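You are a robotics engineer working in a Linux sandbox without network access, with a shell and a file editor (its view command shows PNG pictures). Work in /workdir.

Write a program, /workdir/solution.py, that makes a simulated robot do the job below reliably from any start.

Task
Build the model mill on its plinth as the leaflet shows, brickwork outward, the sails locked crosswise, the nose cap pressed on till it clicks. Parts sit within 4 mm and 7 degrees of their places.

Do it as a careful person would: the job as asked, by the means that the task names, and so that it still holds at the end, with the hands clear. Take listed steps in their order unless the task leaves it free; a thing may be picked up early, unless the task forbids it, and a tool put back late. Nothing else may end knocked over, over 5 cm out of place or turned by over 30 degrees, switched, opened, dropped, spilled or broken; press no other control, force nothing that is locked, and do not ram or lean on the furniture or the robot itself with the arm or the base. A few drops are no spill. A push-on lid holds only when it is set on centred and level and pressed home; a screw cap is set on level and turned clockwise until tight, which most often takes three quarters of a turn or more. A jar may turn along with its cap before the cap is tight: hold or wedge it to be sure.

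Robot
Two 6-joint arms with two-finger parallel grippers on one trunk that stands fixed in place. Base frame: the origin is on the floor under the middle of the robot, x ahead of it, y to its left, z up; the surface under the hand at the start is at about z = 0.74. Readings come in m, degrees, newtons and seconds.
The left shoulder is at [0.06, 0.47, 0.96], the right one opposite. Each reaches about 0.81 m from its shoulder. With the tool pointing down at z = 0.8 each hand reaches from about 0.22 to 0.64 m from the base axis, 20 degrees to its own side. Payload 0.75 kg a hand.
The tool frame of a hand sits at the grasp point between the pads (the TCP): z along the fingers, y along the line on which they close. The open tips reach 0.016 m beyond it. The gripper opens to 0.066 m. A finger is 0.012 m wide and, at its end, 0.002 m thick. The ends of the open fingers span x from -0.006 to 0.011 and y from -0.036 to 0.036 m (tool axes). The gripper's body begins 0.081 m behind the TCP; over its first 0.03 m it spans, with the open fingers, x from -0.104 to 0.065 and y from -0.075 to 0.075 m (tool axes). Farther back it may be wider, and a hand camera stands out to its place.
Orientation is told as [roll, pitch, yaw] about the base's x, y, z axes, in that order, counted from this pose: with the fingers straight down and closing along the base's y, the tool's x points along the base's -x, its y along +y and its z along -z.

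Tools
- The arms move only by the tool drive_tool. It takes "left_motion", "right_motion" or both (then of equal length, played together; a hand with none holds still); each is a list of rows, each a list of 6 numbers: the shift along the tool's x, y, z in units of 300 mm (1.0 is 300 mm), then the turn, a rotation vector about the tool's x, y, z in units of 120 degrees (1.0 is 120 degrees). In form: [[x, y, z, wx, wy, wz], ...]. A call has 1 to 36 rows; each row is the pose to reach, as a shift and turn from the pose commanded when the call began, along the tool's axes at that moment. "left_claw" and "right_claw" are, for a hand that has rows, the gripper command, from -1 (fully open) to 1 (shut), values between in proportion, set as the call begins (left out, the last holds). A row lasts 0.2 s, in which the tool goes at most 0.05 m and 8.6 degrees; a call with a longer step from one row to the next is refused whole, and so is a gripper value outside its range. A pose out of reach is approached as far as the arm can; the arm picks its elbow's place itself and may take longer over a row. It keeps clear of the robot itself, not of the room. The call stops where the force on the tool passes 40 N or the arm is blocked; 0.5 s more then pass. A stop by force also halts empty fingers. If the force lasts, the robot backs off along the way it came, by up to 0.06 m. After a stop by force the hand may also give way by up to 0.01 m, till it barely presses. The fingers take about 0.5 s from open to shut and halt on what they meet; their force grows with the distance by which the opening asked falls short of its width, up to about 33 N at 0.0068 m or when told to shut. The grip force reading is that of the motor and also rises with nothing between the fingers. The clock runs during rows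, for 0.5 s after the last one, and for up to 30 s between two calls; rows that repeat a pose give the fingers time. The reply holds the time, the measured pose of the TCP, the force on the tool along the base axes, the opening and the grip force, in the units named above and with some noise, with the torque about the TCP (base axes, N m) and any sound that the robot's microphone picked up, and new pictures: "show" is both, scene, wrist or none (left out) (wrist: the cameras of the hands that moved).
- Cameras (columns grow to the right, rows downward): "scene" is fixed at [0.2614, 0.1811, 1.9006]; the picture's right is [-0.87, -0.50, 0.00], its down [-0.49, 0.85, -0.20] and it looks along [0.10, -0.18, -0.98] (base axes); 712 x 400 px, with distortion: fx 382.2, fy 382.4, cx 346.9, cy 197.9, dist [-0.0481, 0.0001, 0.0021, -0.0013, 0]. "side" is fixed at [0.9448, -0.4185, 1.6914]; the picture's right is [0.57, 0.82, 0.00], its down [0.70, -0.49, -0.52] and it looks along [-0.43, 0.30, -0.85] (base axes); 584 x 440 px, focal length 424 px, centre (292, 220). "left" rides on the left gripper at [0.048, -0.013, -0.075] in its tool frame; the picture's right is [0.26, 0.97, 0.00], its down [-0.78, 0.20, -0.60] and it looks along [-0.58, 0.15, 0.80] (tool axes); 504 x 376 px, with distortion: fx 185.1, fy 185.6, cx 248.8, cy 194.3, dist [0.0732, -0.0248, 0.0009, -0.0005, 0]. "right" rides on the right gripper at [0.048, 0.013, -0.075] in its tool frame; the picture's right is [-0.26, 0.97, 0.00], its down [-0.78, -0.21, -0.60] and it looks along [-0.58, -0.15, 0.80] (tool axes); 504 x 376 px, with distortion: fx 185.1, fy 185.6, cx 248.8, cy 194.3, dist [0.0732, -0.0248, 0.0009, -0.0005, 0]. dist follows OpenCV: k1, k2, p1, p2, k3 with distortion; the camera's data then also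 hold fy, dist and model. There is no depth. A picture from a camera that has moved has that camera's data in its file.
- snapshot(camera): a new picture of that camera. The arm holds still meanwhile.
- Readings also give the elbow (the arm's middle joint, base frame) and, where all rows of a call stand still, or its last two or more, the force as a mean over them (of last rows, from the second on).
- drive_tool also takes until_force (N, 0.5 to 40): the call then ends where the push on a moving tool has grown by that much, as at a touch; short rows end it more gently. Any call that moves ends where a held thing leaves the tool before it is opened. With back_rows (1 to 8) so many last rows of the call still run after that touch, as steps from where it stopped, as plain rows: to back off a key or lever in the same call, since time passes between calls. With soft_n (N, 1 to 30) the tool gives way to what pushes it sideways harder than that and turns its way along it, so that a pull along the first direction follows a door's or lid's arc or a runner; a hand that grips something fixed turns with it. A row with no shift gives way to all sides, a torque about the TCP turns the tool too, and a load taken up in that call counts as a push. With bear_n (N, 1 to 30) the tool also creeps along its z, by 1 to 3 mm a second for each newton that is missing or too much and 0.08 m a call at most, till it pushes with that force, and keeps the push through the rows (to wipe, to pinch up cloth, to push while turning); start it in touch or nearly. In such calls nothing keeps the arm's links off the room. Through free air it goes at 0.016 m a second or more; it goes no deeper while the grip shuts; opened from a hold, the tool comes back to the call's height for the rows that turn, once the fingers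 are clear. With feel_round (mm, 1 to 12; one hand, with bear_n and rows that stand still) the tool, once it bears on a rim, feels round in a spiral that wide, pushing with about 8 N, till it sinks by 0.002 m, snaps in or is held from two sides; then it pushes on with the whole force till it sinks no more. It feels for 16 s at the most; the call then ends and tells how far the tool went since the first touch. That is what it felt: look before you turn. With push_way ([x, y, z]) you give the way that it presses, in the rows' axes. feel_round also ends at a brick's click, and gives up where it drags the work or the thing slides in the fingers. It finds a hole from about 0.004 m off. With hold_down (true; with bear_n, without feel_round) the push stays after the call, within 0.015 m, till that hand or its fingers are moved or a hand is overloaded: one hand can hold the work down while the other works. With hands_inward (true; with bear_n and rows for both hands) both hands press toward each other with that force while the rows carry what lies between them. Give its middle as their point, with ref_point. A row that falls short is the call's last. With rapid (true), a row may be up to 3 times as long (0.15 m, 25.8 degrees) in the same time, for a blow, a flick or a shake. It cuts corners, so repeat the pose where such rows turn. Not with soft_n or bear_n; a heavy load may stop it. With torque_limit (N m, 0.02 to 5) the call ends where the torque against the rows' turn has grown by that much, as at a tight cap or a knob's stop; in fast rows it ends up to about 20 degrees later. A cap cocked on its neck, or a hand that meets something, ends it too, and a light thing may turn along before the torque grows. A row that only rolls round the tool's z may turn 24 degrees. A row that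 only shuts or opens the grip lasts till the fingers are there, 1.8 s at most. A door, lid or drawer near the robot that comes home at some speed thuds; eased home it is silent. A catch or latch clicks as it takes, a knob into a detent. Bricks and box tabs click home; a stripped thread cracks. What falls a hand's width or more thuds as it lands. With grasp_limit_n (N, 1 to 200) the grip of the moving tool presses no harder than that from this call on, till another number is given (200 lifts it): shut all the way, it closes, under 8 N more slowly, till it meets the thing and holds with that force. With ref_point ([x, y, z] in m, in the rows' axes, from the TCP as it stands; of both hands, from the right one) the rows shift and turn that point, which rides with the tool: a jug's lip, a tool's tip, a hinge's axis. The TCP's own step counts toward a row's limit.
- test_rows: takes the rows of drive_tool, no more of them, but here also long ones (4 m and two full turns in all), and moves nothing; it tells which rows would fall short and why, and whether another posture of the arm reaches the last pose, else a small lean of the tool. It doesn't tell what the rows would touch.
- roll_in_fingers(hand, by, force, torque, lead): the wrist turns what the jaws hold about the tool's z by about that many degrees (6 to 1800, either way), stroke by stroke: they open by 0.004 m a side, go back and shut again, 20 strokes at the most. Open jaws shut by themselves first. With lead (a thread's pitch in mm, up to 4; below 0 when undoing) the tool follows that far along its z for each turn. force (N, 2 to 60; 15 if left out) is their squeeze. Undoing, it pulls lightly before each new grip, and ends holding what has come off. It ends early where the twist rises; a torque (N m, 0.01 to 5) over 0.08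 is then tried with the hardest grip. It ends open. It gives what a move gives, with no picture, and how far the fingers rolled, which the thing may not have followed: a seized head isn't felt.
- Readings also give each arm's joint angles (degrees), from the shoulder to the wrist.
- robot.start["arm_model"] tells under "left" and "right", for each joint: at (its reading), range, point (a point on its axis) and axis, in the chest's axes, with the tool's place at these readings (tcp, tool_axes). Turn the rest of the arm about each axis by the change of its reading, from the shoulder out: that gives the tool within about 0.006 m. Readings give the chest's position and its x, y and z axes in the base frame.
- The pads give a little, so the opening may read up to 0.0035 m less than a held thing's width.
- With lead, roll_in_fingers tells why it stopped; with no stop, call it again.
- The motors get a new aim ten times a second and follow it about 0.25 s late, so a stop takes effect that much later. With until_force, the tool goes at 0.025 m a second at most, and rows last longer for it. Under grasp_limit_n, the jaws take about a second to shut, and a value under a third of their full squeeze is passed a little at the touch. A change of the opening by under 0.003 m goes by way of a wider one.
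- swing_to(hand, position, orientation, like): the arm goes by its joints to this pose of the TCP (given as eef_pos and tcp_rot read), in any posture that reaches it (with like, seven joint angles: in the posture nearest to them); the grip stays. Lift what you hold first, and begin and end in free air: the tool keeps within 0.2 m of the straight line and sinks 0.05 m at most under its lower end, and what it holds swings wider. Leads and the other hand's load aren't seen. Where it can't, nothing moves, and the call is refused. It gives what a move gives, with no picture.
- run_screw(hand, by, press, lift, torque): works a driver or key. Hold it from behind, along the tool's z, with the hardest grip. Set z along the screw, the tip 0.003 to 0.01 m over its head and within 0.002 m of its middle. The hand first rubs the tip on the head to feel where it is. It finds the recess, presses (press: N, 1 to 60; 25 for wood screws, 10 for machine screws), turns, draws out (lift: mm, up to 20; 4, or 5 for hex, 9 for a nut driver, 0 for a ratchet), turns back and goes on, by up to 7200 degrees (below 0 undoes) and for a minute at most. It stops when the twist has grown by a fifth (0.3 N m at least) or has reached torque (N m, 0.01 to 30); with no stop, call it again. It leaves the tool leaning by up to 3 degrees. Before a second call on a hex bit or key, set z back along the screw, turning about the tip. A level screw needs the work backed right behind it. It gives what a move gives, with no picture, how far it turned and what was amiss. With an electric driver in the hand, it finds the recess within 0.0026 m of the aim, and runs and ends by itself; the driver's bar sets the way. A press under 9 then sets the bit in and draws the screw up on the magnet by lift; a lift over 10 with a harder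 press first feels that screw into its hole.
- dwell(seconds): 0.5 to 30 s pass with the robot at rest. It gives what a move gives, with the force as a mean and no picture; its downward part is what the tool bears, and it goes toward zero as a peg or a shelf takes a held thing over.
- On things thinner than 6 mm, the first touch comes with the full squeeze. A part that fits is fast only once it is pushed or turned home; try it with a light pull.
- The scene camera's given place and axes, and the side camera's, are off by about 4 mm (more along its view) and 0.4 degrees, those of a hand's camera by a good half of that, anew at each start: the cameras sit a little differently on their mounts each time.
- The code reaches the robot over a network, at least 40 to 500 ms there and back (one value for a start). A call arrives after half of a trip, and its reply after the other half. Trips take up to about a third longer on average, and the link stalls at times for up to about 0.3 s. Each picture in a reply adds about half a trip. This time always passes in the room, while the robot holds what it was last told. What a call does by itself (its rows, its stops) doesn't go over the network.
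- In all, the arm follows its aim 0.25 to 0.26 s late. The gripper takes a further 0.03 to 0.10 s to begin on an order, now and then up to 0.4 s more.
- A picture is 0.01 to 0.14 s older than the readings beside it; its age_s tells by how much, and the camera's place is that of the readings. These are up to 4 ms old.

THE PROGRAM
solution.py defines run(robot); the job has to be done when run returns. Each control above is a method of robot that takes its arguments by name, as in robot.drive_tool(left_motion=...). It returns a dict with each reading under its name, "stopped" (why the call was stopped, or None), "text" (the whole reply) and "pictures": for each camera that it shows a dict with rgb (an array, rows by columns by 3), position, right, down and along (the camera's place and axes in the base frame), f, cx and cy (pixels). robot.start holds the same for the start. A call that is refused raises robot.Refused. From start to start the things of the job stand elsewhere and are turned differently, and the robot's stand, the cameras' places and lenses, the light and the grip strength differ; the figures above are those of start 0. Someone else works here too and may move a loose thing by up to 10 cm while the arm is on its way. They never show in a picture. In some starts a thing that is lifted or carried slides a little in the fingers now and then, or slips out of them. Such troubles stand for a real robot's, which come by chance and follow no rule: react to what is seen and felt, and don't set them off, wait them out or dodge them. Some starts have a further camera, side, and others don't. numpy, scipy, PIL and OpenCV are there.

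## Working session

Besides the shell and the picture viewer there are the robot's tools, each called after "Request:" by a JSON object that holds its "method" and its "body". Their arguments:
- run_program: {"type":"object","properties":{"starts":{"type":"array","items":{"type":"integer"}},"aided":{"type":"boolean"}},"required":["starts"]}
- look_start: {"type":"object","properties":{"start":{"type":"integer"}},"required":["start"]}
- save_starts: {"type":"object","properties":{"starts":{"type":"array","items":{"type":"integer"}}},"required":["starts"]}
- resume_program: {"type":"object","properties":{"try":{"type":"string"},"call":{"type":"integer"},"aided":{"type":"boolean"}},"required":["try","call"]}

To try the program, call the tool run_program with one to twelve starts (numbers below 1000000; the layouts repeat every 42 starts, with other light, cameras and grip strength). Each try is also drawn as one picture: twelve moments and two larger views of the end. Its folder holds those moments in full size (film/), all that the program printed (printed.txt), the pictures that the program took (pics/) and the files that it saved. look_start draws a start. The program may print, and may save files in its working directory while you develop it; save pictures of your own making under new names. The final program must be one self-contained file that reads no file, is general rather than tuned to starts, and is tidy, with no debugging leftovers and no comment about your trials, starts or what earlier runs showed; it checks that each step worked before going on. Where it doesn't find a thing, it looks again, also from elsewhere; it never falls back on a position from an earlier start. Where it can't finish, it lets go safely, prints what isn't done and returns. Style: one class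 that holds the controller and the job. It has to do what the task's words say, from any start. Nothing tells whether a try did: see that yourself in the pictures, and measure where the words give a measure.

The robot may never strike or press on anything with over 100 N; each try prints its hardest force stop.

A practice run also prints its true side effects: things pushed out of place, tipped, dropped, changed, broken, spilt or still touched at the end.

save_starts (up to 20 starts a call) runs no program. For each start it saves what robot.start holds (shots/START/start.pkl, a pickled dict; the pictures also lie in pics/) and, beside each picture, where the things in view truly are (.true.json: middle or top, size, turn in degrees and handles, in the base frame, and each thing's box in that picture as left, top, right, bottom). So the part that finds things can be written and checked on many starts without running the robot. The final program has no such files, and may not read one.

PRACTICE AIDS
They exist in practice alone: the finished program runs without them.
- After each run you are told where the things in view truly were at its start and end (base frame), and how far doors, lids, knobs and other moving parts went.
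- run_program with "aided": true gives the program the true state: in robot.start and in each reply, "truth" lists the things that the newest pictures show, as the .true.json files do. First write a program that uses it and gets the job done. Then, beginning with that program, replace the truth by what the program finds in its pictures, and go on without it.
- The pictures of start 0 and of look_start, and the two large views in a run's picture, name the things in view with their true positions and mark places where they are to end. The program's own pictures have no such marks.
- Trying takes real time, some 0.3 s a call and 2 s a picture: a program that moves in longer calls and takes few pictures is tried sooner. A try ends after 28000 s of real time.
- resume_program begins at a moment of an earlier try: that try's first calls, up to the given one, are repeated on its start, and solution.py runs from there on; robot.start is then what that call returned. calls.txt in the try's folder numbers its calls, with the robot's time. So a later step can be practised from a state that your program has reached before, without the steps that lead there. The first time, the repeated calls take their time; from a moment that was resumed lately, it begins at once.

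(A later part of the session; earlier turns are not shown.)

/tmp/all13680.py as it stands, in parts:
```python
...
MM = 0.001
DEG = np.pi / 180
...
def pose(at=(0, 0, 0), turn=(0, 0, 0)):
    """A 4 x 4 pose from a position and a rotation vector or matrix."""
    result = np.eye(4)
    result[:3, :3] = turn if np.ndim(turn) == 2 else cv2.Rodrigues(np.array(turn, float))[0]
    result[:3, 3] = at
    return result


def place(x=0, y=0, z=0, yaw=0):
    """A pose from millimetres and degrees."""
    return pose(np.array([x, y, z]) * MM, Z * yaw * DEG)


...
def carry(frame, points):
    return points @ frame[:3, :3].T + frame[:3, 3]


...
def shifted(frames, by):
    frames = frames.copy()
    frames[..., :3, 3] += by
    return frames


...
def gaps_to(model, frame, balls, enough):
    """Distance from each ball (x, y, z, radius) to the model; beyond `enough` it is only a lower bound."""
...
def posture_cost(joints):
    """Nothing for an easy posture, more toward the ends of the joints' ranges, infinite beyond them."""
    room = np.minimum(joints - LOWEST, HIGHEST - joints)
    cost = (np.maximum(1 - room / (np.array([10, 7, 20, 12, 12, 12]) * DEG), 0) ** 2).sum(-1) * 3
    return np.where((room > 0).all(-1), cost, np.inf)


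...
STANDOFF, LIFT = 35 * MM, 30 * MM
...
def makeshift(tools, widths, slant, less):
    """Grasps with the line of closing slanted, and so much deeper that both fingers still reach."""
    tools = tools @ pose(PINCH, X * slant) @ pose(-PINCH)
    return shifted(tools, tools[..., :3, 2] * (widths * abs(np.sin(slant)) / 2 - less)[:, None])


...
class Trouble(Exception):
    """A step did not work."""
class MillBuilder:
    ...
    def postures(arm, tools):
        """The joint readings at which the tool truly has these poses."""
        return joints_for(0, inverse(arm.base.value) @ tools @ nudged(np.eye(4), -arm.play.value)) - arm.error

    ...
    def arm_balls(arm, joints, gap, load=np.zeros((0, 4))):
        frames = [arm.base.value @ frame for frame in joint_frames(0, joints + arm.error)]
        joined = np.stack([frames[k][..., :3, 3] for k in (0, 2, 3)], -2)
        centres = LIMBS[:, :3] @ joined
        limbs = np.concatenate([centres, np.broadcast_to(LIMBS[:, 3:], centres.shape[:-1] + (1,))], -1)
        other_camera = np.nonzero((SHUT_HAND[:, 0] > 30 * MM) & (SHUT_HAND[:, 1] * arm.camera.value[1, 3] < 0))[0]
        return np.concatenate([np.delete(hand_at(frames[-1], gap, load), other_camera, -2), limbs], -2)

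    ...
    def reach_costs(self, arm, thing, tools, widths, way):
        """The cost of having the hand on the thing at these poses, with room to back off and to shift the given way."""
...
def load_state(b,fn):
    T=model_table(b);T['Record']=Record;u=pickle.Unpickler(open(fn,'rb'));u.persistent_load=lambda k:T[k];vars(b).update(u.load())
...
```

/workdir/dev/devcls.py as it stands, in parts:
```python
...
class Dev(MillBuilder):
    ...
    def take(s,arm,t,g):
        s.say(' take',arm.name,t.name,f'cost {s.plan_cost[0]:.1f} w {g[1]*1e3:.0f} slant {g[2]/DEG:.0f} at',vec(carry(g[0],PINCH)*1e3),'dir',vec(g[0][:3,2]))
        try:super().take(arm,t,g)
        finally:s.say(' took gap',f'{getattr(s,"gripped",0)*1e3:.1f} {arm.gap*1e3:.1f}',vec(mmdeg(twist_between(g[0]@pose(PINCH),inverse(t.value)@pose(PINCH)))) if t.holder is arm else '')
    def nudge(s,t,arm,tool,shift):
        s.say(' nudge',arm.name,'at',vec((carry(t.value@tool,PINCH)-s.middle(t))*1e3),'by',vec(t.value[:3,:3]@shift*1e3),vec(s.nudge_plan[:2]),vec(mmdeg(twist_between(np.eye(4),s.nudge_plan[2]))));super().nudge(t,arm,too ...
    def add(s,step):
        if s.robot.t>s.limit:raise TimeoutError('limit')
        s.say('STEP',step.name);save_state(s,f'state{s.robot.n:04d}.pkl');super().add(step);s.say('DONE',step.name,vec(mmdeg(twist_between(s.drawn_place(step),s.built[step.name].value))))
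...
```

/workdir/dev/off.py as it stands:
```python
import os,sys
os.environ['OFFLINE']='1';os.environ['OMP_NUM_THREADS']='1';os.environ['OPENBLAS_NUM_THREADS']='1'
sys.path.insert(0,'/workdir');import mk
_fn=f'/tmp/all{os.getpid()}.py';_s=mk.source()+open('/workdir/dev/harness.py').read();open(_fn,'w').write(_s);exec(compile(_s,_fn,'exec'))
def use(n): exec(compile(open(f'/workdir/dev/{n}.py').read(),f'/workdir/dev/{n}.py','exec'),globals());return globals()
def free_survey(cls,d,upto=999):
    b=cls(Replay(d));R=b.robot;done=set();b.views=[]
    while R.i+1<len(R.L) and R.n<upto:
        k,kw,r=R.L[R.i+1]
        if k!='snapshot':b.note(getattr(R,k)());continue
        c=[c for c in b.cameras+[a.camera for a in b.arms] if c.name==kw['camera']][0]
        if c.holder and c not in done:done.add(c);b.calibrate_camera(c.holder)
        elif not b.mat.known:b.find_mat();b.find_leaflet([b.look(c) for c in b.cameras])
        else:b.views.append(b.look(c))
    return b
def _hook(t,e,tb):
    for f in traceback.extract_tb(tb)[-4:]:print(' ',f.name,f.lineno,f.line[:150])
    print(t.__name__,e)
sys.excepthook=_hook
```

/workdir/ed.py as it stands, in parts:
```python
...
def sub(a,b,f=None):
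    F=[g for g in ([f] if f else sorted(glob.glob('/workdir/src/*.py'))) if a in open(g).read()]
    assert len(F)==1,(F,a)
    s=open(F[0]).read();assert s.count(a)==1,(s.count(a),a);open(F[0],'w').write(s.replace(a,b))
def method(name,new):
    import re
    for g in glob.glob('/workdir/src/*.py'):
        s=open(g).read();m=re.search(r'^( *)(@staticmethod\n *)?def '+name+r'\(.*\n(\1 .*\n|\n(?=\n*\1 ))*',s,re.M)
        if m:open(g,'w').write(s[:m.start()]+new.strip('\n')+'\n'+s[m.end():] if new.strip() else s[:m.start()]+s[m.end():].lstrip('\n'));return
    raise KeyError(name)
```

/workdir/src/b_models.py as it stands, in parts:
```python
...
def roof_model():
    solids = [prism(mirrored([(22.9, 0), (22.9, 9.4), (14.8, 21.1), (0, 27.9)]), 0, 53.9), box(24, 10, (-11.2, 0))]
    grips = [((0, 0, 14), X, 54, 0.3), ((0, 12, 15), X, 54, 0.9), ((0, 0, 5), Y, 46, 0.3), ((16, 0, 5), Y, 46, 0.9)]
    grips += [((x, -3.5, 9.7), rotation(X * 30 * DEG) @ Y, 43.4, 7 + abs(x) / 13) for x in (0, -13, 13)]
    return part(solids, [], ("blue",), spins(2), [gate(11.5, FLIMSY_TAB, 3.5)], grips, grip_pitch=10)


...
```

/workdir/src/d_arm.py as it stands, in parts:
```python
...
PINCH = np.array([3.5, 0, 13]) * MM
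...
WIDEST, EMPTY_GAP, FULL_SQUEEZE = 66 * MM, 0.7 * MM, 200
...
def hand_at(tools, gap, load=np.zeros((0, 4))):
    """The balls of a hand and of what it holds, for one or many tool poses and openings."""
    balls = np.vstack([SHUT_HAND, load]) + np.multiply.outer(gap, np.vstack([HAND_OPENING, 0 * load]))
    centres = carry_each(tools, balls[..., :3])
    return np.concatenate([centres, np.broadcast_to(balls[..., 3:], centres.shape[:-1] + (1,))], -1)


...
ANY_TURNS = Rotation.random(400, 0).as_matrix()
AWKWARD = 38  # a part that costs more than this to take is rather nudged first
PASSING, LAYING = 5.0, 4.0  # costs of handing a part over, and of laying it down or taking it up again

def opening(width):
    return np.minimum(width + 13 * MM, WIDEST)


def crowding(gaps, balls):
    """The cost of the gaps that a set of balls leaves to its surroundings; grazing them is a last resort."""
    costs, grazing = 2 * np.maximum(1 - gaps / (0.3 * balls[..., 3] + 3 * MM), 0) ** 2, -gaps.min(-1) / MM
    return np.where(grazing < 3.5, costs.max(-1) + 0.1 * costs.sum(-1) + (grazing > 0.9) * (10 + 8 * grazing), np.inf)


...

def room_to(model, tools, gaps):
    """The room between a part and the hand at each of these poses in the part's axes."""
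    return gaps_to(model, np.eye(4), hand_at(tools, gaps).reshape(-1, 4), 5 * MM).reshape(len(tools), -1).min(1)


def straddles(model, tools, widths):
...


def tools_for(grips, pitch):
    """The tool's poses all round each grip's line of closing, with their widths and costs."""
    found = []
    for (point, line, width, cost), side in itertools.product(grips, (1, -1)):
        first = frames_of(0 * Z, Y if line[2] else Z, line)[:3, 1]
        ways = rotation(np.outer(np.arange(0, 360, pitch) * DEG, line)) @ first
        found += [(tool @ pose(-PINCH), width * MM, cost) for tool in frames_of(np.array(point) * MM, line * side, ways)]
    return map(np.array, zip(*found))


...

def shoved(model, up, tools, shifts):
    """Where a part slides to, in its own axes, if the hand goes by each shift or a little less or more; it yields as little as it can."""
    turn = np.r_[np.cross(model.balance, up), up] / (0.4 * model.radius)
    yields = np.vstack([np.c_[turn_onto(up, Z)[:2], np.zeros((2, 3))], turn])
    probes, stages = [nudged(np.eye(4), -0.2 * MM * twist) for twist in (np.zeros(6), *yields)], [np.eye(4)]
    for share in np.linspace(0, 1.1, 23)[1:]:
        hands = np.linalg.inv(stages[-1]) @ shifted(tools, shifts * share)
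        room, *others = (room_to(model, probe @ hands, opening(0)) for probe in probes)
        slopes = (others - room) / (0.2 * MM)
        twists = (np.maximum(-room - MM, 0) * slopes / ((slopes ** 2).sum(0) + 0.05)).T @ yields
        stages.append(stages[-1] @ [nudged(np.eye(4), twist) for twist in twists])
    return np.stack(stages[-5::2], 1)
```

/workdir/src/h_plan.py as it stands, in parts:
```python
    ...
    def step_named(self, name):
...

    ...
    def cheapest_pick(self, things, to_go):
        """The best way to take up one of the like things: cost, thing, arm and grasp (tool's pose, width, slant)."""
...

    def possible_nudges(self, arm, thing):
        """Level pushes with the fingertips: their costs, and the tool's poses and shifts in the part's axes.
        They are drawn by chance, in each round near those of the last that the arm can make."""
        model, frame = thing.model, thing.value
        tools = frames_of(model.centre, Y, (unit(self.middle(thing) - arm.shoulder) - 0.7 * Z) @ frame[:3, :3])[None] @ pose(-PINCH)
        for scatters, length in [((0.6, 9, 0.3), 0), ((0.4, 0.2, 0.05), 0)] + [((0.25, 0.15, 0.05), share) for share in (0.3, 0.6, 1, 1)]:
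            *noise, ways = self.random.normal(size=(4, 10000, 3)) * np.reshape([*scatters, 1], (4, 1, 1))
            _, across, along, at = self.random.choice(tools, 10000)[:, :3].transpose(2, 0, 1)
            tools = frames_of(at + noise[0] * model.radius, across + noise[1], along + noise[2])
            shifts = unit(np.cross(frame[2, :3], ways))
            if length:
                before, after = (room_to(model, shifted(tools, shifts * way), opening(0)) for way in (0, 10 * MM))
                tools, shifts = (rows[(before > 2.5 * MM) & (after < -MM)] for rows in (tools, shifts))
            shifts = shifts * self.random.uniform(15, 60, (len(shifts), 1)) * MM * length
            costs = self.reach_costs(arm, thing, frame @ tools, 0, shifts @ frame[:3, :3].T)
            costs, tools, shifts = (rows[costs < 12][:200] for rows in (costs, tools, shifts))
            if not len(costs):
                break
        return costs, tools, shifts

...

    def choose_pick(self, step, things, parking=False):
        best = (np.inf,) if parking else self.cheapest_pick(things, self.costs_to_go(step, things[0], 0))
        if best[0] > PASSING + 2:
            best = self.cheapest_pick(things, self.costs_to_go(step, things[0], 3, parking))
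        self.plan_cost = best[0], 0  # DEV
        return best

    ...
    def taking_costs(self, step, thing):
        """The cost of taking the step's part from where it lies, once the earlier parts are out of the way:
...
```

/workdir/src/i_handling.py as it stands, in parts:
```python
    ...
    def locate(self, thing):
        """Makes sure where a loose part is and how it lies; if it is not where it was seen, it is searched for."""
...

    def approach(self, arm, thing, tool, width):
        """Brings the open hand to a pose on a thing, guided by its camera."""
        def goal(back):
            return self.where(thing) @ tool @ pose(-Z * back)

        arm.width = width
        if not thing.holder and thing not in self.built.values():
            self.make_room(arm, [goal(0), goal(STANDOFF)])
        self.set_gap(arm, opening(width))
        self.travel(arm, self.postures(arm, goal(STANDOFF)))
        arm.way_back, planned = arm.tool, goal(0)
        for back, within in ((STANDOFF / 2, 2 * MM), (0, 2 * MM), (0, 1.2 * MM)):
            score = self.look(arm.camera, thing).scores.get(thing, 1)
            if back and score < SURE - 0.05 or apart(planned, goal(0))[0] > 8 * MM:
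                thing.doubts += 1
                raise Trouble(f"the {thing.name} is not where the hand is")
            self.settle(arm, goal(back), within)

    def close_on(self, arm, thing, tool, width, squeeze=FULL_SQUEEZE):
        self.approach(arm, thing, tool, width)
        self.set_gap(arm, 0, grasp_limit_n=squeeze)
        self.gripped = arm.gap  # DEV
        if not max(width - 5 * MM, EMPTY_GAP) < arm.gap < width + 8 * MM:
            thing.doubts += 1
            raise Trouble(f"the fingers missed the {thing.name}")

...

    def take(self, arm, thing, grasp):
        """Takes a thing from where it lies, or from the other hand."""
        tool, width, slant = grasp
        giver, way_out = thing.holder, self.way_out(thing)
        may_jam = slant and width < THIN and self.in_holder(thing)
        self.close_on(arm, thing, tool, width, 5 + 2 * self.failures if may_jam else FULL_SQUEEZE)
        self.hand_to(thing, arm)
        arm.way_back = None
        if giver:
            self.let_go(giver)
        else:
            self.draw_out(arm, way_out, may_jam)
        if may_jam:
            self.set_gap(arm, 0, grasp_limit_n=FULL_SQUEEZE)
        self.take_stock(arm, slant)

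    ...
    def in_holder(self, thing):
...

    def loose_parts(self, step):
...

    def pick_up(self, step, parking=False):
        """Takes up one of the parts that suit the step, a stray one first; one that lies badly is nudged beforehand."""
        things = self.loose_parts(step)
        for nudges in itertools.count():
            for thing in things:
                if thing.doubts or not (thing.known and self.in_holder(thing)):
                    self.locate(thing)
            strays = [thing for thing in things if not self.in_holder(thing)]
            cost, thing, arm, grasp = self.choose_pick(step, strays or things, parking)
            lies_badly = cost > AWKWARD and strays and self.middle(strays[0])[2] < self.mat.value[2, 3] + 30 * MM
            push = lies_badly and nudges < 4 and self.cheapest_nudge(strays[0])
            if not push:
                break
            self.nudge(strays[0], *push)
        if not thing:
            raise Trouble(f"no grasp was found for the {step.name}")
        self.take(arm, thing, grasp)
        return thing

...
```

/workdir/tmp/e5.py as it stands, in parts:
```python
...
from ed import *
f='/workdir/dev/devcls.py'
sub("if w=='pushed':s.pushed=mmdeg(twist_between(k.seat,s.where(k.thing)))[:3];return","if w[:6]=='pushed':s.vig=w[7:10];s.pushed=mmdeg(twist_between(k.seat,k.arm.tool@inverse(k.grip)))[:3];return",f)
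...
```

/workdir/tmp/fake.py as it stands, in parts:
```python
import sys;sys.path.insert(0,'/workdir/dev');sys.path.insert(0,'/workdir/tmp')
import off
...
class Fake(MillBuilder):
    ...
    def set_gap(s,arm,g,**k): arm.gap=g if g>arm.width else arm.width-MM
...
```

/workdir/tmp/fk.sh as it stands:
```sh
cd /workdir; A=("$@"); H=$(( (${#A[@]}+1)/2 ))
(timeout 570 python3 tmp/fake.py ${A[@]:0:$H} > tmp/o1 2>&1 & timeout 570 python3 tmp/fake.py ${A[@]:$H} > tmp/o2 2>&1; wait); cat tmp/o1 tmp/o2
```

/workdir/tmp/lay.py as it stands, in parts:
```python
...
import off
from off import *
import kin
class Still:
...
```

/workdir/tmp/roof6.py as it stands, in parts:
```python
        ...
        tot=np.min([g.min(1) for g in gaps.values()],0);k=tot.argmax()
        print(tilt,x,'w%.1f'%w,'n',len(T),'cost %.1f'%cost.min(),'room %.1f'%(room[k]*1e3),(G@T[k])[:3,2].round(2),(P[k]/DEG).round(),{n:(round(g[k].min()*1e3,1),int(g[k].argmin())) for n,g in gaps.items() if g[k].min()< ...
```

```bash
cd /workdir; cp -r src tmp/src_nudge; cat ed.py; python3 - <<'E'
import re
from ed import *
def cut(f,a,b):
    s=open(f).read();i=s.index(a);j=s.index(b,i) if b else len(s);open(f,'w').write(s[:i]+s[j:])
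cut('src/h_plan.py','    def possible_nudges','    def choose_pick')
cut('src/d_arm.py','def shoved',None)
cut('src/d_arm.py','AWKWARD = 38','PASSING, LAYING')
cut('src/i_handling.py','    def nudge','    def take(self')
cut('src/i_handling.py','\n    def close_on','        self.set_gap(arm, 0, grasp_limit_n=squeeze)')
sub('''    def approach(self, arm, thing, tool, width):
        """Brings the open hand to a pose on a thing, guided by its camera."""''','''    def close_on(self, arm, thing, tool, width, squeeze=FULL_SQUEEZE):
        """Brings the open hand to a pose on a thing, guided by its camera, and shuts it."""''')
cut('src/d_arm.py','def room_to','def tools_for')
sub('def tools_for','''def straddles(model, tools, gaps):
    """The room between a part and the hand as it comes to each of these poses in the part's axes."""
    balls = np.hstack([hand_at(tools @ place(z=-back), gaps) for back in (-1, 15)])
    return gaps_to(model, np.eye(4), balls.reshape(-1, 4), 5 * MM).reshape(len(tools), -1).min(1)


def tools_for''')
method('pick_up','''    def pick_up(self, step, parking=False):
        """Takes up one of the parts that suit the step, a stray one first."""
        things = self.loose_parts(step)
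        for thing in things:
            if thing.doubts or not (thing.known and self.in_holder(thing)):
                self.locate(thing)
        strays = [thing for thing in things if not self.in_holder(thing)]
        _, thing, arm, grasp = self.choose_pick(step, strays or things, parking)
        if not thing:
            raise Trouble(f"no grasp was found for the {step.name}")
        self.take(arm, thing, grasp)
        return thing
''')
sub('grazing < 3.5','grazing < 5')
cut('dev/devcls.py','    def nudge','    def add(')
E
cat > tmp/roof7.py <<'E'
import sys;sys.path.insert(0,'/workdir/tmp')
from fake import *
for n in ['tmp/sv37.pkl']+[f'runs/027_start{k}/state0000.pkl' for k in (79,121,205,247)]:
    b=Fake(Still(0));load_state(b,n);b.out=[];st=b.step_named('roof');t=b.parts[b.steps.index(st)];m=t.model
    b.parts[b.steps.index(b.step_named('fantail'))].known=False;b.failures=0
    F=b.mat.value@place(128.3,19.7,11.2,7)
    t.value=F
    c,_,arm,g=b.cheapest_pick([t],(0,0));print(n,'%.1f'%c,b.choose_pick(st,[t],True)[0],b.taking_costs(st,t))
    if g:
        T=F@g[0];P=b.postures(arm,T);balls=b.arm_balls(arm,P,opening(g[1]))
        gaps={th.name:gaps_to(th.model,th.value,balls.reshape(-1,4),.02) for th in b.things() if th is not t}
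        print('  ',(carry(g[0],PINCH)*1e3).round(1),g[1:],T[:3,2].round(2),(P/DEG).round(),{n:(round(g.min()*1e3,1),int(g.argmin())) for n,g in gaps.items() if g.min()<.002})
E
python3 tmp/roof7.py
```

```text
import glob
def sub(a,b,f=None):
    F=[g for g in ([f] if f else sorted(glob.glob('/workdir/src/*.py'))) if a in open(g).read()]
    assert len(F)==1,(F,a)
    s=open(F[0]).read();assert s.count(a)==1,(s.count(a),a);open(F[0],'w').write(s.replace(a,b))
def method(name,new):
    import re
    for g in glob.glob('/workdir/src/*.py'):
        s=open(g).read();m=re.search(r'^( *)(@staticmethod\n *)?def '+name+r'\(.*\n(\1 .*\n|\n(?=\n*\1 ))*',s,re.M)
        if m:open(g,'w').write(s[:m.start()]+new.strip('\n')+'\n'+s[m.end():] if new.strip() else s[:m.start()]+s[m.end():].lstrip('\n'));return
    raise KeyError(name)
tmp/sv37.pkl inf inf [inf, inf]
runs/027_start79/state0000.pkl inf inf [inf, inf]
runs/027_start121/state0000.pkl 50.6 60.06060372540685 [np.float64(50.37661607522703), inf]
   [-15.3   5.4  13.1] (np.float64(0.0434), np.float64(0.0)) [ 0.55 -0.37 -0.75] [-38.  70.  34.   5.  35. -56.] {'plinth': (np.float64(-1.4), 51)}
runs/027_start205/state0000.pkl inf inf [inf, inf]
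runs/027_start247/state0000.pkl inf inf [inf, inf]
```

```bash
cd /workdir; cat > tmp/roof8.py <<'E'
import sys;sys.path.insert(0,'/workdir/tmp')
from fake import *
prof=np.array([(22.9,0),(22.9,9.4),(14.8,21.1),(0,27.9)])
def grip(tilt):
    u=np.array([np.cos(tilt*DEG),np.sin(tilt*DEG)]);a=np.array([-22.9,0])
    for p,q in zip(prof,prof[1:]):
        s,w=np.linalg.solve(np.c_[q-p,-u],a-p)
        if 0<=s<=1:return a+u*w/2,u,w
for n in ['tmp/sv37.pkl']+[f'runs/027_start{k}/state0000.pkl' for k in (79,121)]:
  b=Fake(Still(0));load_state(b,n);b.out=[];st=b.step_named('roof');t=b.parts[b.steps.index(st)];m=t.model
  b.parts[b.steps.index(b.step_named('fantail'))].known=False;b.failures=0
  G=t.value=b.mat.value@place(128.3,19.7,11.2,7);arm=b.arms[0];print(n)
  for tilt in (27,30,33):
    c,u,w=grip(tilt);c=np.array([-3.5,9.7]);w=43.4
    for x in (-7,-10,-13,-16,-19):
        line=np.array([0,-u[0],u[1]]);pt=np.array([x,-c[0],c[1]])
        T,W,_=tools_for([(pt,line,w,0)],2.5)
        T=np.concatenate([makeshift(T,W,0,l*MM) for l in (0,2,4.5)]);L=np.repeat([0,2,4.5],len(W));A=np.tile(np.arange(0,360,2.5),6);W=np.tile(W,3)
        P=b.postures(arm,G@T);ok=np.isfinite(posture_cost(P))
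        if not ok.any():continue
        T,W,P,L,A=T[ok],W[ok],P[ok],L[ok],A[ok]
        cost=b.reach_costs(arm,t,G@T,W,Z*LIFT)
        PP=b.postures(arm,np.array([G@T,G@T@pose(-Z*STANDOFF),shifted(G@T,Z*LIFT)]))
        balls=b.arm_balls(arm,PP,opening(W))
        gaps={th.name:gaps_to(th.model,th.value,np.nan_to_num(balls).reshape(-1,4),.02).reshape(3,len(T),-1) for th in b.things() if th is not t}
        tot=np.min([g.min((0,2)) for g in gaps.values()],0);k=tot.argmax()
        print(tilt,x,'n',np.isfinite(cost).sum(),'cost %.1f'%cost.min(),'less',L[k],'a',A[k],(P[k]/DEG).round(1)[1],{n:((g[:,k].min(1)*1e3).round(1).tolist(),int(g[:,k].min(0).argmin())) for n,g in gaps.items() if g[:,k].min()<.00})
E
python3 tmp/roof8.py
```

```text
tmp/sv37.pkl
27 -7 n 1 cost 41.1 less 4.5 a 222.5 69.9 {'plinth': ([-2.8, 11.7, 16.1], 57)}
27 -10 n 4 cost 33.1 less 4.5 a 217.5 70.1 {'plinth': ([-1.9, 13.7, 18.6], 51)}
27 -13 n 5 cost 32.6 less 4.5 a 215.0 70.1 {'plinth': ([-1.8, 14.6, 19.4], 51)}
27 -16 n 5 cost 38.8 less 4.5 a 215.0 69.2 {'plinth': ([-2.5, 14.6, 17.8], 45)}
27 -19 n 4 cost 46.6 less 4.5 a 212.5 69.4 {'plinth': ([-3.3, 15.6, 17.6], 45), 'mat': ([-0.4, 20.0, 23.3], 23)}
30 -7 n 4 cost 30.1 less 4.5 a 215.0 69.8 {'plinth': ([-1.6, 13.7, 20.0], 57), 'mat': ([-0.1, 20.0, 21.8], 4), 'wide storey': ([-0.4, 18.4, 20.0], 81)}
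30 -10 n 6 cost 26.5 less 4.5 a 212.5 69.9 {'plinth': ([-1.2, 14.0, 20.0], 51)}
30 -13 n 5 cost 41.1 less 4.5 a 212.5 69.0 {'plinth': ([-2.9, 13.6, 20.0], 51)}
30 -16 n 3 cost 38.2 less 4.5 a 210.0 69.3 {'plinth': ([-2.5, 14.4, 20.0], 51)}
30 -19 n 3 cost 46.2 less 4.5 a 207.5 69.9 {'plinth': ([-3.2, 15.2, 20.0], 45), 'mat': ([-0.9, 20.0, 22.4], 23)}
33 -7 n 4 cost 43.3 less 4.5 a 210.0 70.1 {'plinth': ([-1.5, 14.3, 20.0], 57), 'mat': ([-0.6, 20.0, 20.9], 4), 'wide storey': ([-3.0, 13.1, 16.2], 81)}
33 -10 n 5 cost 39.5 less 4.5 a 210.0 69.2 {'plinth': ([-2.0, 13.2, 20.0], 57), 'wide storey': ([-2.7, 14.0, 16.9], 81)}
33 -13 n 5 cost 38.0 less 4.5 a 207.5 69.7 {'plinth': ([-2.4, 13.5, 20.0], 51), 'wide storey': ([-1.0, 15.0, 17.6], 81)}
33 -16 n 3 cost 50.8 less 4.5 a 207.5 68.7 {'plinth': ([-3.8, 13.1, 20.0], 51), 'mat': ([-0.1, 20.0, 21.1], 31), 'wide storey': ([-1.6, 15.8, 18.5], 77)}
33 -19 n 3 cost 48.7 less 4.5 a 205.0 69.4 {'plinth': ([-3.4, 13.8, 20.0], 45), 'mat': ([-1.4, 20.0, 21.3], 23), 'wide storey': ([-1.2, 16.8, 19.2], 77)}
runs/027_start79/state0000.pkl
27 -7 n 1 cost 39.9 less 4.5 a 222.5 70.1 {'plinth': ([-2.6, 11.9, 16.1], 57)}
27 -10 n 3 cost 43.1 less 4.5 a 220.0 69.7 {'plinth': ([-3.0, 12.7, 16.8], 51)}
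27 -13 n 3 cost 40.4 less 4.5 a 217.5 69.4 {'plinth': ([-2.7, 13.8, 17.5], 51)}
27 -16 n 4 cost 38.3 less 4.5 a 215.0 69.4 {'plinth': ([-2.5, 14.8, 17.8], 45)}
27 -19 n 4 cost 45.5 less 4.5 a 212.5 69.6 {'plinth': ([-3.2, 15.8, 17.7], 45), 'mat': ([-0.4, 20.0, 23.3], 23)}
30 -7 n 5 cost 28.9 less 4.5 a 215.0 70.0 {'plinth': ([-1.4, 13.8, 20.0], 57), 'mat': ([-0.1, 20.0, 21.8], 4), 'wide storey': ([-0.5, 18.3, 20.0], 81)}
30 -10 n 6 cost 25.9 less 4.5 a 212.5 70.1 {'plinth': ([-1.1, 14.2, 20.0], 51)}
30 -13 n 6 cost 40.1 less 4.5 a 212.5 69.2 {'plinth': ([-2.7, 13.7, 20.0], 51)}
30 -16 n 5 cost 36.9 less 4.5 a 210.0 69.5 {'plinth': ([-2.3, 14.6, 20.0], 51)}
30 -19 n 4 cost 45.6 less 4.5 a 207.5 70.1 {'plinth': ([-3.1, 15.4, 20.0], 45), 'mat': ([-0.9, 20.0, 22.4], 23)}
33 -7 n 4 cost 44.9 less 4.5 a 210.0 70.3 {'plinth': ([-1.3, 14.5, 20.0], 57), 'mat': ([-0.6, 20.0, 20.9], 4), 'wide storey': ([-3.2, 13.0, 16.1], 81)}
33 -10 n 4 cost 40.7 less 4.5 a 210.0 69.3 {'plinth': ([-1.9, 13.3, 20.0], 57), 'wide storey': ([-2.9, 13.7, 16.8], 81)}
33 -13 n 5 cost 37.4 less 4.5 a 207.5 69.8 {'plinth': ([-2.3, 13.6, 20.0], 51), 'wide storey': ([-1.1, 14.9, 17.5], 81)}
33 -16 n 3 cost 49.6 less 4.5 a 207.5 68.9 {'plinth': ([-3.7, 13.2, 20.0], 51), 'mat': ([-0.1, 20.0, 21.1], 31), 'wide storey': ([-1.8, 15.5, 18.4], 77)}
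33 -19 n 3 cost 48.6 less 4.5 a 205.0 69.6 {'plinth': ([-3.4, 14.0, 20.0], 45), 'mat': ([-1.4, 20.0, 21.3], 23), 'wide storey': ([-1.4, 16.7, 19.1], 77)}
runs/027_start121/state0000.pkl
27 -7 n 2 cost 27.0 less 4.5 a 220.0 70.0 {'plinth': ([-1.2, 13.4, 18.0], 57)}
27 -10 n 5 cost 29.9 less 4.5 a 217.5 69.8 {'plinth': ([-1.6, 14.0, 18.6], 51)}
27 -13 n 6 cost 29.4 less 4.5 a 215.0 69.8 {'plinth': ([-1.5, 14.9, 19.4], 51)}
27 -16 n 7 cost 27.9 less 4.5 a 212.5 70.0 {'plinth': ([-1.3, 15.9, 19.5], 45)}
27 -19 n 6 cost 43.2 less 4.5 a 212.5 69.1 {'plinth': ([-3.0, 15.9, 17.7], 45), 'mat': ([-0.3, 20.0, 23.4], 23)}
30 -7 n 5 cost 27.1 less 4.5 a 215.0 69.5 {'plinth': ([-1.3, 14.0, 20.0], 57), 'mat': ([-0.2, 20.0, 21.9], 4), 'wide storey': ([-0.4, 18.4, 20.0], 81)}
30 -10 n 6 cost 6.4 less 4.5 a 212.5 69.6 {'plinth': ([-0.9, 14.4, 20.0], 51)}
30 -13 n 7 cost 28.5 less 4.5 a 210.0 70.0 {'plinth': ([-1.4, 14.9, 20.0], 51)}
30 -16 n 6 cost 35.1 less 4.5 a 210.0 69.0 {'plinth': ([-2.2, 14.7, 20.0], 51)}
30 -19 n 5 cost 43.0 less 4.5 a 207.5 69.6 {'plinth': ([-2.9, 15.5, 20.0], 45), 'mat': ([-0.8, 20.0, 22.5], 23)}
33 -7 n 6 cost 42.0 less 4.5 a 210.0 69.8 {'plinth': ([-1.2, 14.7, 20.0], 57), 'mat': ([-0.7, 20.0, 21.0], 4), 'wide storey': ([-2.9, 13.0, 16.1], 81)}
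33 -10 n 6 cost 38.5 less 4.5 a 210.0 68.8 {'plinth': ([-1.7, 13.5, 20.0], 57), 'wide storey': ([-2.7, 13.9, 16.8], 81)}
33 -13 n 6 cost 35.0 less 4.5 a 207.5 69.3 {'plinth': ([-2.1, 13.8, 20.0], 51), 'wide storey': ([-0.9, 14.9, 17.6], 81)}
33 -16 n 5 cost 39.5 less 4.5 a 205.0 70.1 {'plinth': ([-2.5, 14.3, 20.0], 51), 'wide storey': ([-0.1, 15.3, 18.4], 81)}
33 -19 n 5 cost 46.1 less 4.5 a 205.0 69.1 {'plinth': ([-3.2, 14.1, 20.0], 45), 'mat': ([-1.3, 20.0, 21.3], 23), 'wide storey': ([-1.2, 16.7, 19.1], 77)}
```

```bash
cd /workdir; python3 - <<'E'
from ed import *
sub("43.4, 7 + abs(x) / 13) for x in (0, -13, 13)]","43.4, 7 + abs(x) / 10) for x in (0, -10, 10)]")
sub('''    """The tool's poses all round each grip's line of closing, with their widths and costs."""''','''    """The tool's poses all round each grip's line of closing, with their widths and costs; a last resort gets twice as many."""''')
sub("np.arange(0, 360, pitch) * DEG, line)","np.arange(0, 360, pitch / (1 + (cost > 5))) * DEG, line)")
E
time python3 tmp/roof7.py;  bash tmp/fk.sh sv36 sv37
```

```text
tmp/sv37.pkl 57.4 66.93248618271228 [np.float64(57.036598754179884), inf]
   [-11.1   4.3  11.1] (np.float64(0.0434), np.float64(0.0)) [ 0.62 -0.34 -0.71] [-40.  70.  36.  15.  31. -66.] {'plinth': (np.float64(-3.4), 57), 'mat': (np.float64(1.3), 4), 'wide storey': (np.float64(0.4), 81)}
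runs/027_start79/state0000.pkl 56.2 65.70845763631667 [np.float64(55.80950552904628), inf]
   [-11.1   4.3  11.1] (np.float64(0.0434), np.float64(0.0)) [ 0.62 -0.34 -0.71] [-40.  70.  36.  15.  31. -66.] {'plinth': (np.float64(-3.2), 57), 'mat': (np.float64(1.3), 4), 'wide storey': (np.float64(0.5), 81)}
runs/027_start121/state0000.pkl 54.4 63.90897796483971 [np.float64(54.012231868609646), inf]
   [-11.1   4.3  11.1] (np.float64(0.0434), np.float64(0.0)) [ 0.62 -0.34 -0.71] [-40.  70.  37.  15.  31. -66.] {'plinth': (np.float64(-3.1), 57), 'mat': (np.float64(1.2), 4), 'wide storey': (np.float64(0.4), 81)}
runs/027_start205/state0000.pkl 57.7 67.18818905641959 [np.float64(57.28654991831939), inf]
   [-11.1   4.3  11.1] (np.float64(0.0434), np.float64(0.0)) [ 0.62 -0.34 -0.71] [-40.  70.  36.  15.  31. -66.] {'plinth': (np.float64(-3.4), 57), 'mat': (np.float64(1.3), 4), 'wide storey': (np.float64(0.5), 81)}
runs/027_start247/state0000.pkl 57.9 67.41810883221699 [np.float64(57.52659112132022), inf]
   [-11.1   4.3  11.1] (np.float64(0.0434), np.float64(0.0)) [ 0.62 -0.34 -0.71] [-40.  70.  36.  15.  31. -66.] {'plinth': (np.float64(-3.4), 57), 'mat': (np.float64(1.3), 4), 'wide storey': (np.float64(0.5), 81)}
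sv36 [0.4711 0.0424] fant:r19w40 PARK LAY roof:l18w43 PARK LAY door:l13w28 LAY righrail:r7w4 PASS fant:r12w37 BRACEr 1.9 1.9 20.7 72s
sv37 [ 0.5314 -0.0015] fant:r23w40 PARK LAY roof:l66w43 PARK LAY leftwall:l10w6 PASS backwall:l7w6 fronrail:r12w4 PASS leftrail:r7w4 PASS fant:r18w40 BRACEr 1.9 1.9 20.7 68s
real	1m13.756s
user	1m3.383s
sys	0m6.967s
```

```bash
cd /workdir; cat src/e_estimate.py
```

```text
# ---------------------------------------------------------------- the controller and the job

SURE, DOUBTFUL = 0.5, 0.3  # shares of a thing's edges that a picture has to bear out
HOVER = 15 * MM  # how far before its first gate a part is brought
THROUGH = 3.5 * MM  # how far past a gate a part has to be seen
SLACKS = spread(0.05, 0.05), spread(2, 5), spread(6, 15)  # how far a thing may have strayed since it was last seen
SLACKS_IN_PLACE = SLACKS[0], spread(2, 2)  # the same for a part of the mill
SLIDING = np.array([1, 0.15, 1, 0.2, 1, 0.2])  # how freely a held thing shifts along, and turns about, the tool's axes
THREADED = np.array([0.1, 0.1, 1, 0.3, 0.3, 1])  # the same for a thing on the shaft, in its own axes


class Trouble(Exception):
    """A step did not work."""


class MillBuilder:
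    """Keeps one joint estimate of the arms, cameras and parts, and builds the mill step by step."""

    def __init__(self, robot):
        self.robot = robot
        self.random = np.random.default_rng(0)
        self.unknowns, self.covariance = [], np.zeros((0, 0))
        self.fingers = [fixture(*finger_outline(side)) for side in (1, -1)]
        self.cameras = [self.new_camera(name, camera_pose(picture), spread(8, 0.5))
                        for name, picture in robot.start["pictures"].items() if name not in ("left", "right")]
        self.arms = [self.new_arm("left", 1), self.new_arm("right", -1)]
        self.steps = [Record(name=name, model=model, base=base, seat=seat, holders=holders)
                      for name, model, base, seat, holders in kit()]
        self.mat, self.plinth = self.new_thing("mat", mat_model()), self.new_thing("plinth", plinth_model())
        self.leaflet, self.jaws = self.new_thing("leaflet", leaflet_model()), self.new_thing("jaws", jaws_model())
        self.parts = [self.new_thing(step.name, step.model, step.holders) for step in self.steps]
        for step, thing in zip(self.steps, self.parts):
            thing.moves_left = 3 * (step.base != "plinth" and len(step.holders) < 4)
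        self.built = {"plinth": self.plinth}
        self.room, self.failures, self.clicked = [], 0, False
        self.note(robot.start)

    # ------------------------------------------------------------ the estimate

    def unknown(self, value, deviations, **more):
        """Adds six numbers to the estimate: a vector, or the twist of a pose."""
        count = len(self.covariance)
        self.covariance = np.pad(self.covariance, (0, 6))
        self.covariance[count:, count:] = np.diag(np.square(deviations))
        self.unknowns.append(Record(value=value, rows=slice(count, count + 6), **more))
        return self.unknowns[-1]

    def new_camera(self, name, frame, deviations, holder=None):
        return self.unknown(frame, deviations, name=name, holder=holder, mat_colour=np.array([84.0, 90.0, 92.0]))

    def new_thing(self, name, model, holders=()):
        return self.unknown(np.eye(4), spread(0, 0), name=name, model=model, holders=holders, holder=None,
                            known=False, doubts=0, false_spots=[], base=None, freedom=1)

    def new_arm(self, name, side):
        shoulder = np.array([0.06, 0.47 * side, 0.96])
        arm = Record(name=name, side=side, shoulder=shoulder, joints=np.zeros(6), bias=np.zeros(6),
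                   load=None, width=0.0, wear=0, lost_aim=True, way_back=None,
                   commanded=self.read_pose(name, self.robot.start), home=np.array([-25 * side, -27, 122, 0, 75, 0]) * DEG,
                   base=self.unknown(pose(shoulder), spread(np.array([10, 10, 6]), 0.6)),
                   offsets=self.unknown(np.zeros(6), JOINT_ERRORS),
                   flex=self.unknown(np.zeros(6), np.array([0, 0.1, 0.15, 0.5, 0.5, 0]) * DEG),
                   play=self.unknown(np.zeros(6), PLAY))
        lens = inverse(arm.commanded) @ camera_pose(self.robot.start["pictures"][name])
        arm.camera = self.new_camera(name, lens, spread(np.array([1.4, 1.4, 2.8]), 0.3), arm)
        return arm

    @staticmethod
    def read_pose(name, reply):
        turn = Rotation.from_euler("xyz", reply[f"{name}_tcp_rot"], degrees=True).as_matrix()
        return pose(reply[f"{name}_eef_pos"], turn @ POINTING_DOWN)

    def note(self, reply):
        self.clicked |= bool(re.search("heard.*(snap|click)", reply["text"]))
        for arm in self.arms:
            arm.gap = reply[f"{arm.name}_finger_gap"]
            self.note_pose(arm, self.read_pose(arm.name, reply))

    def note_pose(self, arm, reading):
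        """Takes a new reading; the play in the joints changes the more, the farther they have turned."""
        joints = joints_for(arm.shoulder, reading)
        keep = 0.98 * np.exp(-np.abs(joints - arm.joints).max() / (10 * DEG))
        arm.reading, arm.joints, arm.torques = reading, joints, weight_torques(joint_frames(arm.shoulder, joints))
        arm.play.value = arm.play.value * keep
        self.covariance[arm.play.rows] *= keep
        self.covariance[:, arm.play.rows] *= keep
        self.loosen(arm.play, PLAY * np.sqrt(1 - keep ** 2))
        self.loosen(arm.offsets, np.array([0.02, 0.02, 0.03, 0.06, 0.06, 0.08]) * DEG * (1 - keep))
        self.loosen(arm.base, spread(0.2, 0.01) * (1 - keep))
        self.update_tool(arm)

    def update_tool(self, arm):
        arm.error = arm.offsets.value + arm.flex.value * arm.torques
        frames = joint_frames(0, arm.joints + arm.error)
        arm.tool = nudged(arm.base.value @ frames[-1], arm.play.value)
        arm.rates = np.zeros((6, len(self.covariance)))
        arm.rates[:, arm.offsets.rows] = tool_rates(frames)
        arm.rates[:, arm.flex.rows] = tool_rates(frames) * arm.torques
        arm.rates[:, arm.base.rows] = adjoint(inverse(frames[-1]))
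        arm.rates[:, arm.play.rows] = np.eye(6)

    @staticmethod
    def where(item):
        return item.holder.tool @ item.value if item.holder else item.value

    def middle(self, thing):
        return carry(self.where(thing), thing.model.centre)

    def rates(self, item):
        """The item's twist in the room for a change of each estimated number."""
        rates = adjoint(inverse(item.value)) @ item.holder.rates if item.holder else np.zeros((6, len(self.covariance)))
        rates[:, item.rows] += np.eye(6)
        return rates

    def loosen(self, item, deviations):
        """Admits that the item may have changed by so much."""
        self.covariance[item.rows, item.rows] += np.diag(np.square(deviations))

    @staticmethod
    def straying(thing, slack):
        """Six twists by which a thing may have strayed about its middle, or slid in the fingers."""
        if thing.holder:
            return adjoint(inverse(thing.value) @ pose(PINCH)) * slack * SLIDING
        return adjoint(pose(thing.model.centre)) * slack * thing.freedom

    def sway(self, items, frame, twists):
        """Admits that the items may have moved as one, by twists in the axes of the frame."""
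        factor = np.zeros((len(self.covariance), 6))
        for item in items:
            factor[item.rows] = adjoint(inverse(item.value) @ frame) @ twists
        self.covariance += factor @ factor.T

    def with_riders(self, thing):
        return [thing] + [rider for part in self.parts if part.base is thing for rider in self.with_riders(part)]

    def unsettle(self, thing, slack):
        self.sway(self.with_riders(thing), thing.value, self.straying(thing, slack))

    def unsettle_mat(self, millimetres):
        """The mat anchors the estimate, so if it was dragged, it is the robot and the cameras that moved."""
        twists = np.diag(spread(X + Y, 0.15 * Z)) * millimetres
        self.sway([arm.base for arm in self.arms] + self.cameras, self.mat.value, twists)

    def redefine(self, thing, value, rates):
        thing.value = value
        self.covariance[thing.rows] = rates @ self.covariance
        self.covariance[:, thing.rows] = self.covariance @ rates.T

    def put(self, thing, frame, deviations):
        """Starts the estimate of a thing afresh."""
        thing.holder, thing.known, thing.doubts, thing.freedom = None, True, 0, 1
        self.redefine(thing, frame, 0 * self.rates(thing))
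        self.unsettle(thing, deviations)

    def hand_to(self, thing, arm):
        """From now on the thing goes with that hand, or with none."""
        frame, rates = self.where(thing), self.rates(thing)
        if arm:
            frame = inverse(arm.tool) @ frame
            rates -= adjoint(inverse(frame)) @ arm.rates
            arm.load, arm.wear = thing, 0
        if thing.holder:
            thing.holder.load = None
        thing.holder = arm
        self.redefine(thing, frame, rates)

    def things(self):
        return [thing for thing in (self.plinth, self.mat, self.leaflet, *self.parts) if thing.known]

    def other(self, arm):
        return self.arms[arm is self.arms[0]]

    # ------------------------------------------------------------ looking

    def snapshot(self, camera):
        view = view_of(self.robot.snapshot(camera=camera.name)["pictures"][camera.name], camera.mat_colour)
        view.camera, view.pose, view.scores = camera, self.where(camera), {}
        view.reading = camera.holder and camera.holder.reading
        back = inverse(view.pose)
        view.fingers = [(finger, back @ arm.tool @ pose(Y * side * arm.gap / 2))
                        for arm in self.arms for finger, side in zip(self.fingers, (1, -1))]
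        balls = np.vstack([self.arm_balls(arm, arm.joints, arm.gap) for arm in self.arms if arm is not camera.holder])
        view.arms = np.c_[carry(back, balls[:, :3]), balls[:, 3] - 4 * MM][balls[:, 3] > 30 * MM]
        if self.mat.known:
            spots = carry(back @ self.mat.value, np.c_[self.random.uniform(-MAT_HALF, MAT_HALF, (300, 2)), np.zeros(300)])
            spots = spots[in_sight(view, spots, self.blockers(view, self.mat))]
            if len(spots) > 40:
                view.mat_colour = camera.mat_colour = np.median(look_up(view, view.rgb, project(view, spots)), 0)
        return view

    def blockers(self, view, but):
        back = inverse(view.pose)
        return [(thing.model, back @ self.where(thing)) for thing in self.things() if thing is not but]

    def sight(self, view, frame, thing):
        """The view, the pose in its camera's axes, and the things that may stand in the way."""
        frame, blockers = inverse(view.pose) @ frame, self.blockers(view, thing)
        centre = carry(frame, thing.model.centre)
        others = np.array([carry(at, other.centre) for other, at in blockers]).reshape(-1, 3)
        aside = np.linalg.norm(others - np.outer(np.clip(others @ centre / (centre @ centre), 0, 1), centre), axis=1)
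        return view, frame, [pair for pair, gap in zip(blockers, aside) if gap < pair[0].radius + 1.3 * thing.model.radius]

    def track(self, view, thing, slacks=SLACKS[:1], needed=SURE):
        """Corrects the estimate by what the picture shows of one thing, if it bears the thing out.
        The farther the thing would have to have leapt, the better the match has to be."""
        sight = self.sight(view, self.where(thing), thing)
        rates = self.rates(thing) - adjoint(inverse(sight[1])) @ self.rates(view.camera)
        sizes, eye = thing.model.high - thing.model.low, unit(inverse(sight[1])[:3, 3] - thing.model.centre)
        edge_on = sizes.min() < 0.15 * sizes.max() and abs(eye[sizes.argmin()]) < 0.3
        best = None
        for slack in slacks:
            strays = self.straying(thing, slack)
            expected = rates @ self.covariance @ rates.T + strays @ strays.T
            fit = align(thing.model, [sight], expected, self.random)
            leap = np.linalg.norm(carry(fit.move, thing.model.corners) - thing.model.corners, axis=1).max()
            if not best or fit.score > best.score + 0.06 + min(leap, 5 * slack[0], 18 * MM) / (100 * MM):
                best = Record(**vars(fit), slack=slack, expected=expected)
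            if best.score > SURE + 0.25 * (not edge_on) or best.length < 50:
                break
        if best.score > needed:
            self.unsettle(thing, best.slack * (thing is not self.mat))
            prior = np.linalg.inv(best.expected)
            gain = self.covariance @ rates.T @ prior
            change = gain @ twist_between(np.eye(4), best.move)
            self.covariance -= gain @ (best.expected - np.linalg.inv(prior + best.information)) @ gain.T
            self.covariance = (self.covariance + self.covariance.T) / 2
            for item in self.unknowns:
                item.value = (nudged if item.value.ndim == 2 else np.add)(item.value, change[item.rows])
            for arm in self.arms:
                self.update_tool(arm)
            view.pose = self.where(view.camera)
        return best

    def look(self, camera, *focus):
        return self.study(self.snapshot(camera), *focus)

    def study(self, view, *focus, most=6):
        """Tracks the things in focus, and the largest of the others; if none of them match, the arm is doubted."""
        def prominence(thing):
            skin = carry(inverse(view.pose) @ self.where(thing), thing.model.skin)
            nearness = np.mean(in_picture(view, project(view, skin)) / np.linalg.norm(skin, axis=1))
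            return thing.model.radius * view.focal[0] * nearness

        sizes = {thing: prominence(thing) for thing in self.things() if thing not in (self.leaflet, *focus) and not thing.holder}
        others = [thing for thing in sizes if sizes[thing] > 3]
        others.sort(key=lambda thing: -sizes[thing] * (1 + 9 * (thing is self.plinth)))
        for thing in others[:most] + list(focus):
            slacks = SLACKS_IN_PLACE if thing in self.built.values() and thing.freedom is not THREADED else SLACKS
            slacks = slacks if thing.holder in (None, view.camera.holder) else slacks[:2]
            fit = self.track(view, thing, slacks if thing in focus else slacks[:1])
            if fit.score > SURE:
                thing.doubts = 0
            elif fit.score < DOUBTFUL and fit.length > 50:
                thing.doubts += 1
            if fit.length > 30:
                view.scores[thing] = fit.score
        if view.camera.holder and len(view.scores) > 1 and max(view.scores.values()) < SURE:
            self.loosen(view.camera.holder.base, spread(2, 0.2))
            self.loosen(view.camera.holder.offsets, JOINT_ERRORS / 4)
        return view

    def study_again(self, views, *focus):
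        """Goes over earlier pictures with what has become known since."""
        for view in views:
            arm = view.camera.holder
            if arm:
                reading = arm.reading
                self.note_pose(arm, view.reading)
            view.pose = self.where(view.camera)
            self.study(view, *focus, most=0 if focus else 9)
            if arm:
                self.note_pose(arm, reading)

    def calibrate_camera(self, arm):
        """Finds how the camera sits on the hand from the open fingers in its picture."""
        view = self.snapshot(arm.camera)
        view.fingers = []
        self.put(self.jaws, np.eye(4), spread(0, 0))
        self.jaws.holder = arm
        self.unsettle(self.jaws, spread(0.15, 0.5) / SLIDING)
        return self.track(view, self.jaws, needed=DOUBTFUL).score > DOUBTFUL
```

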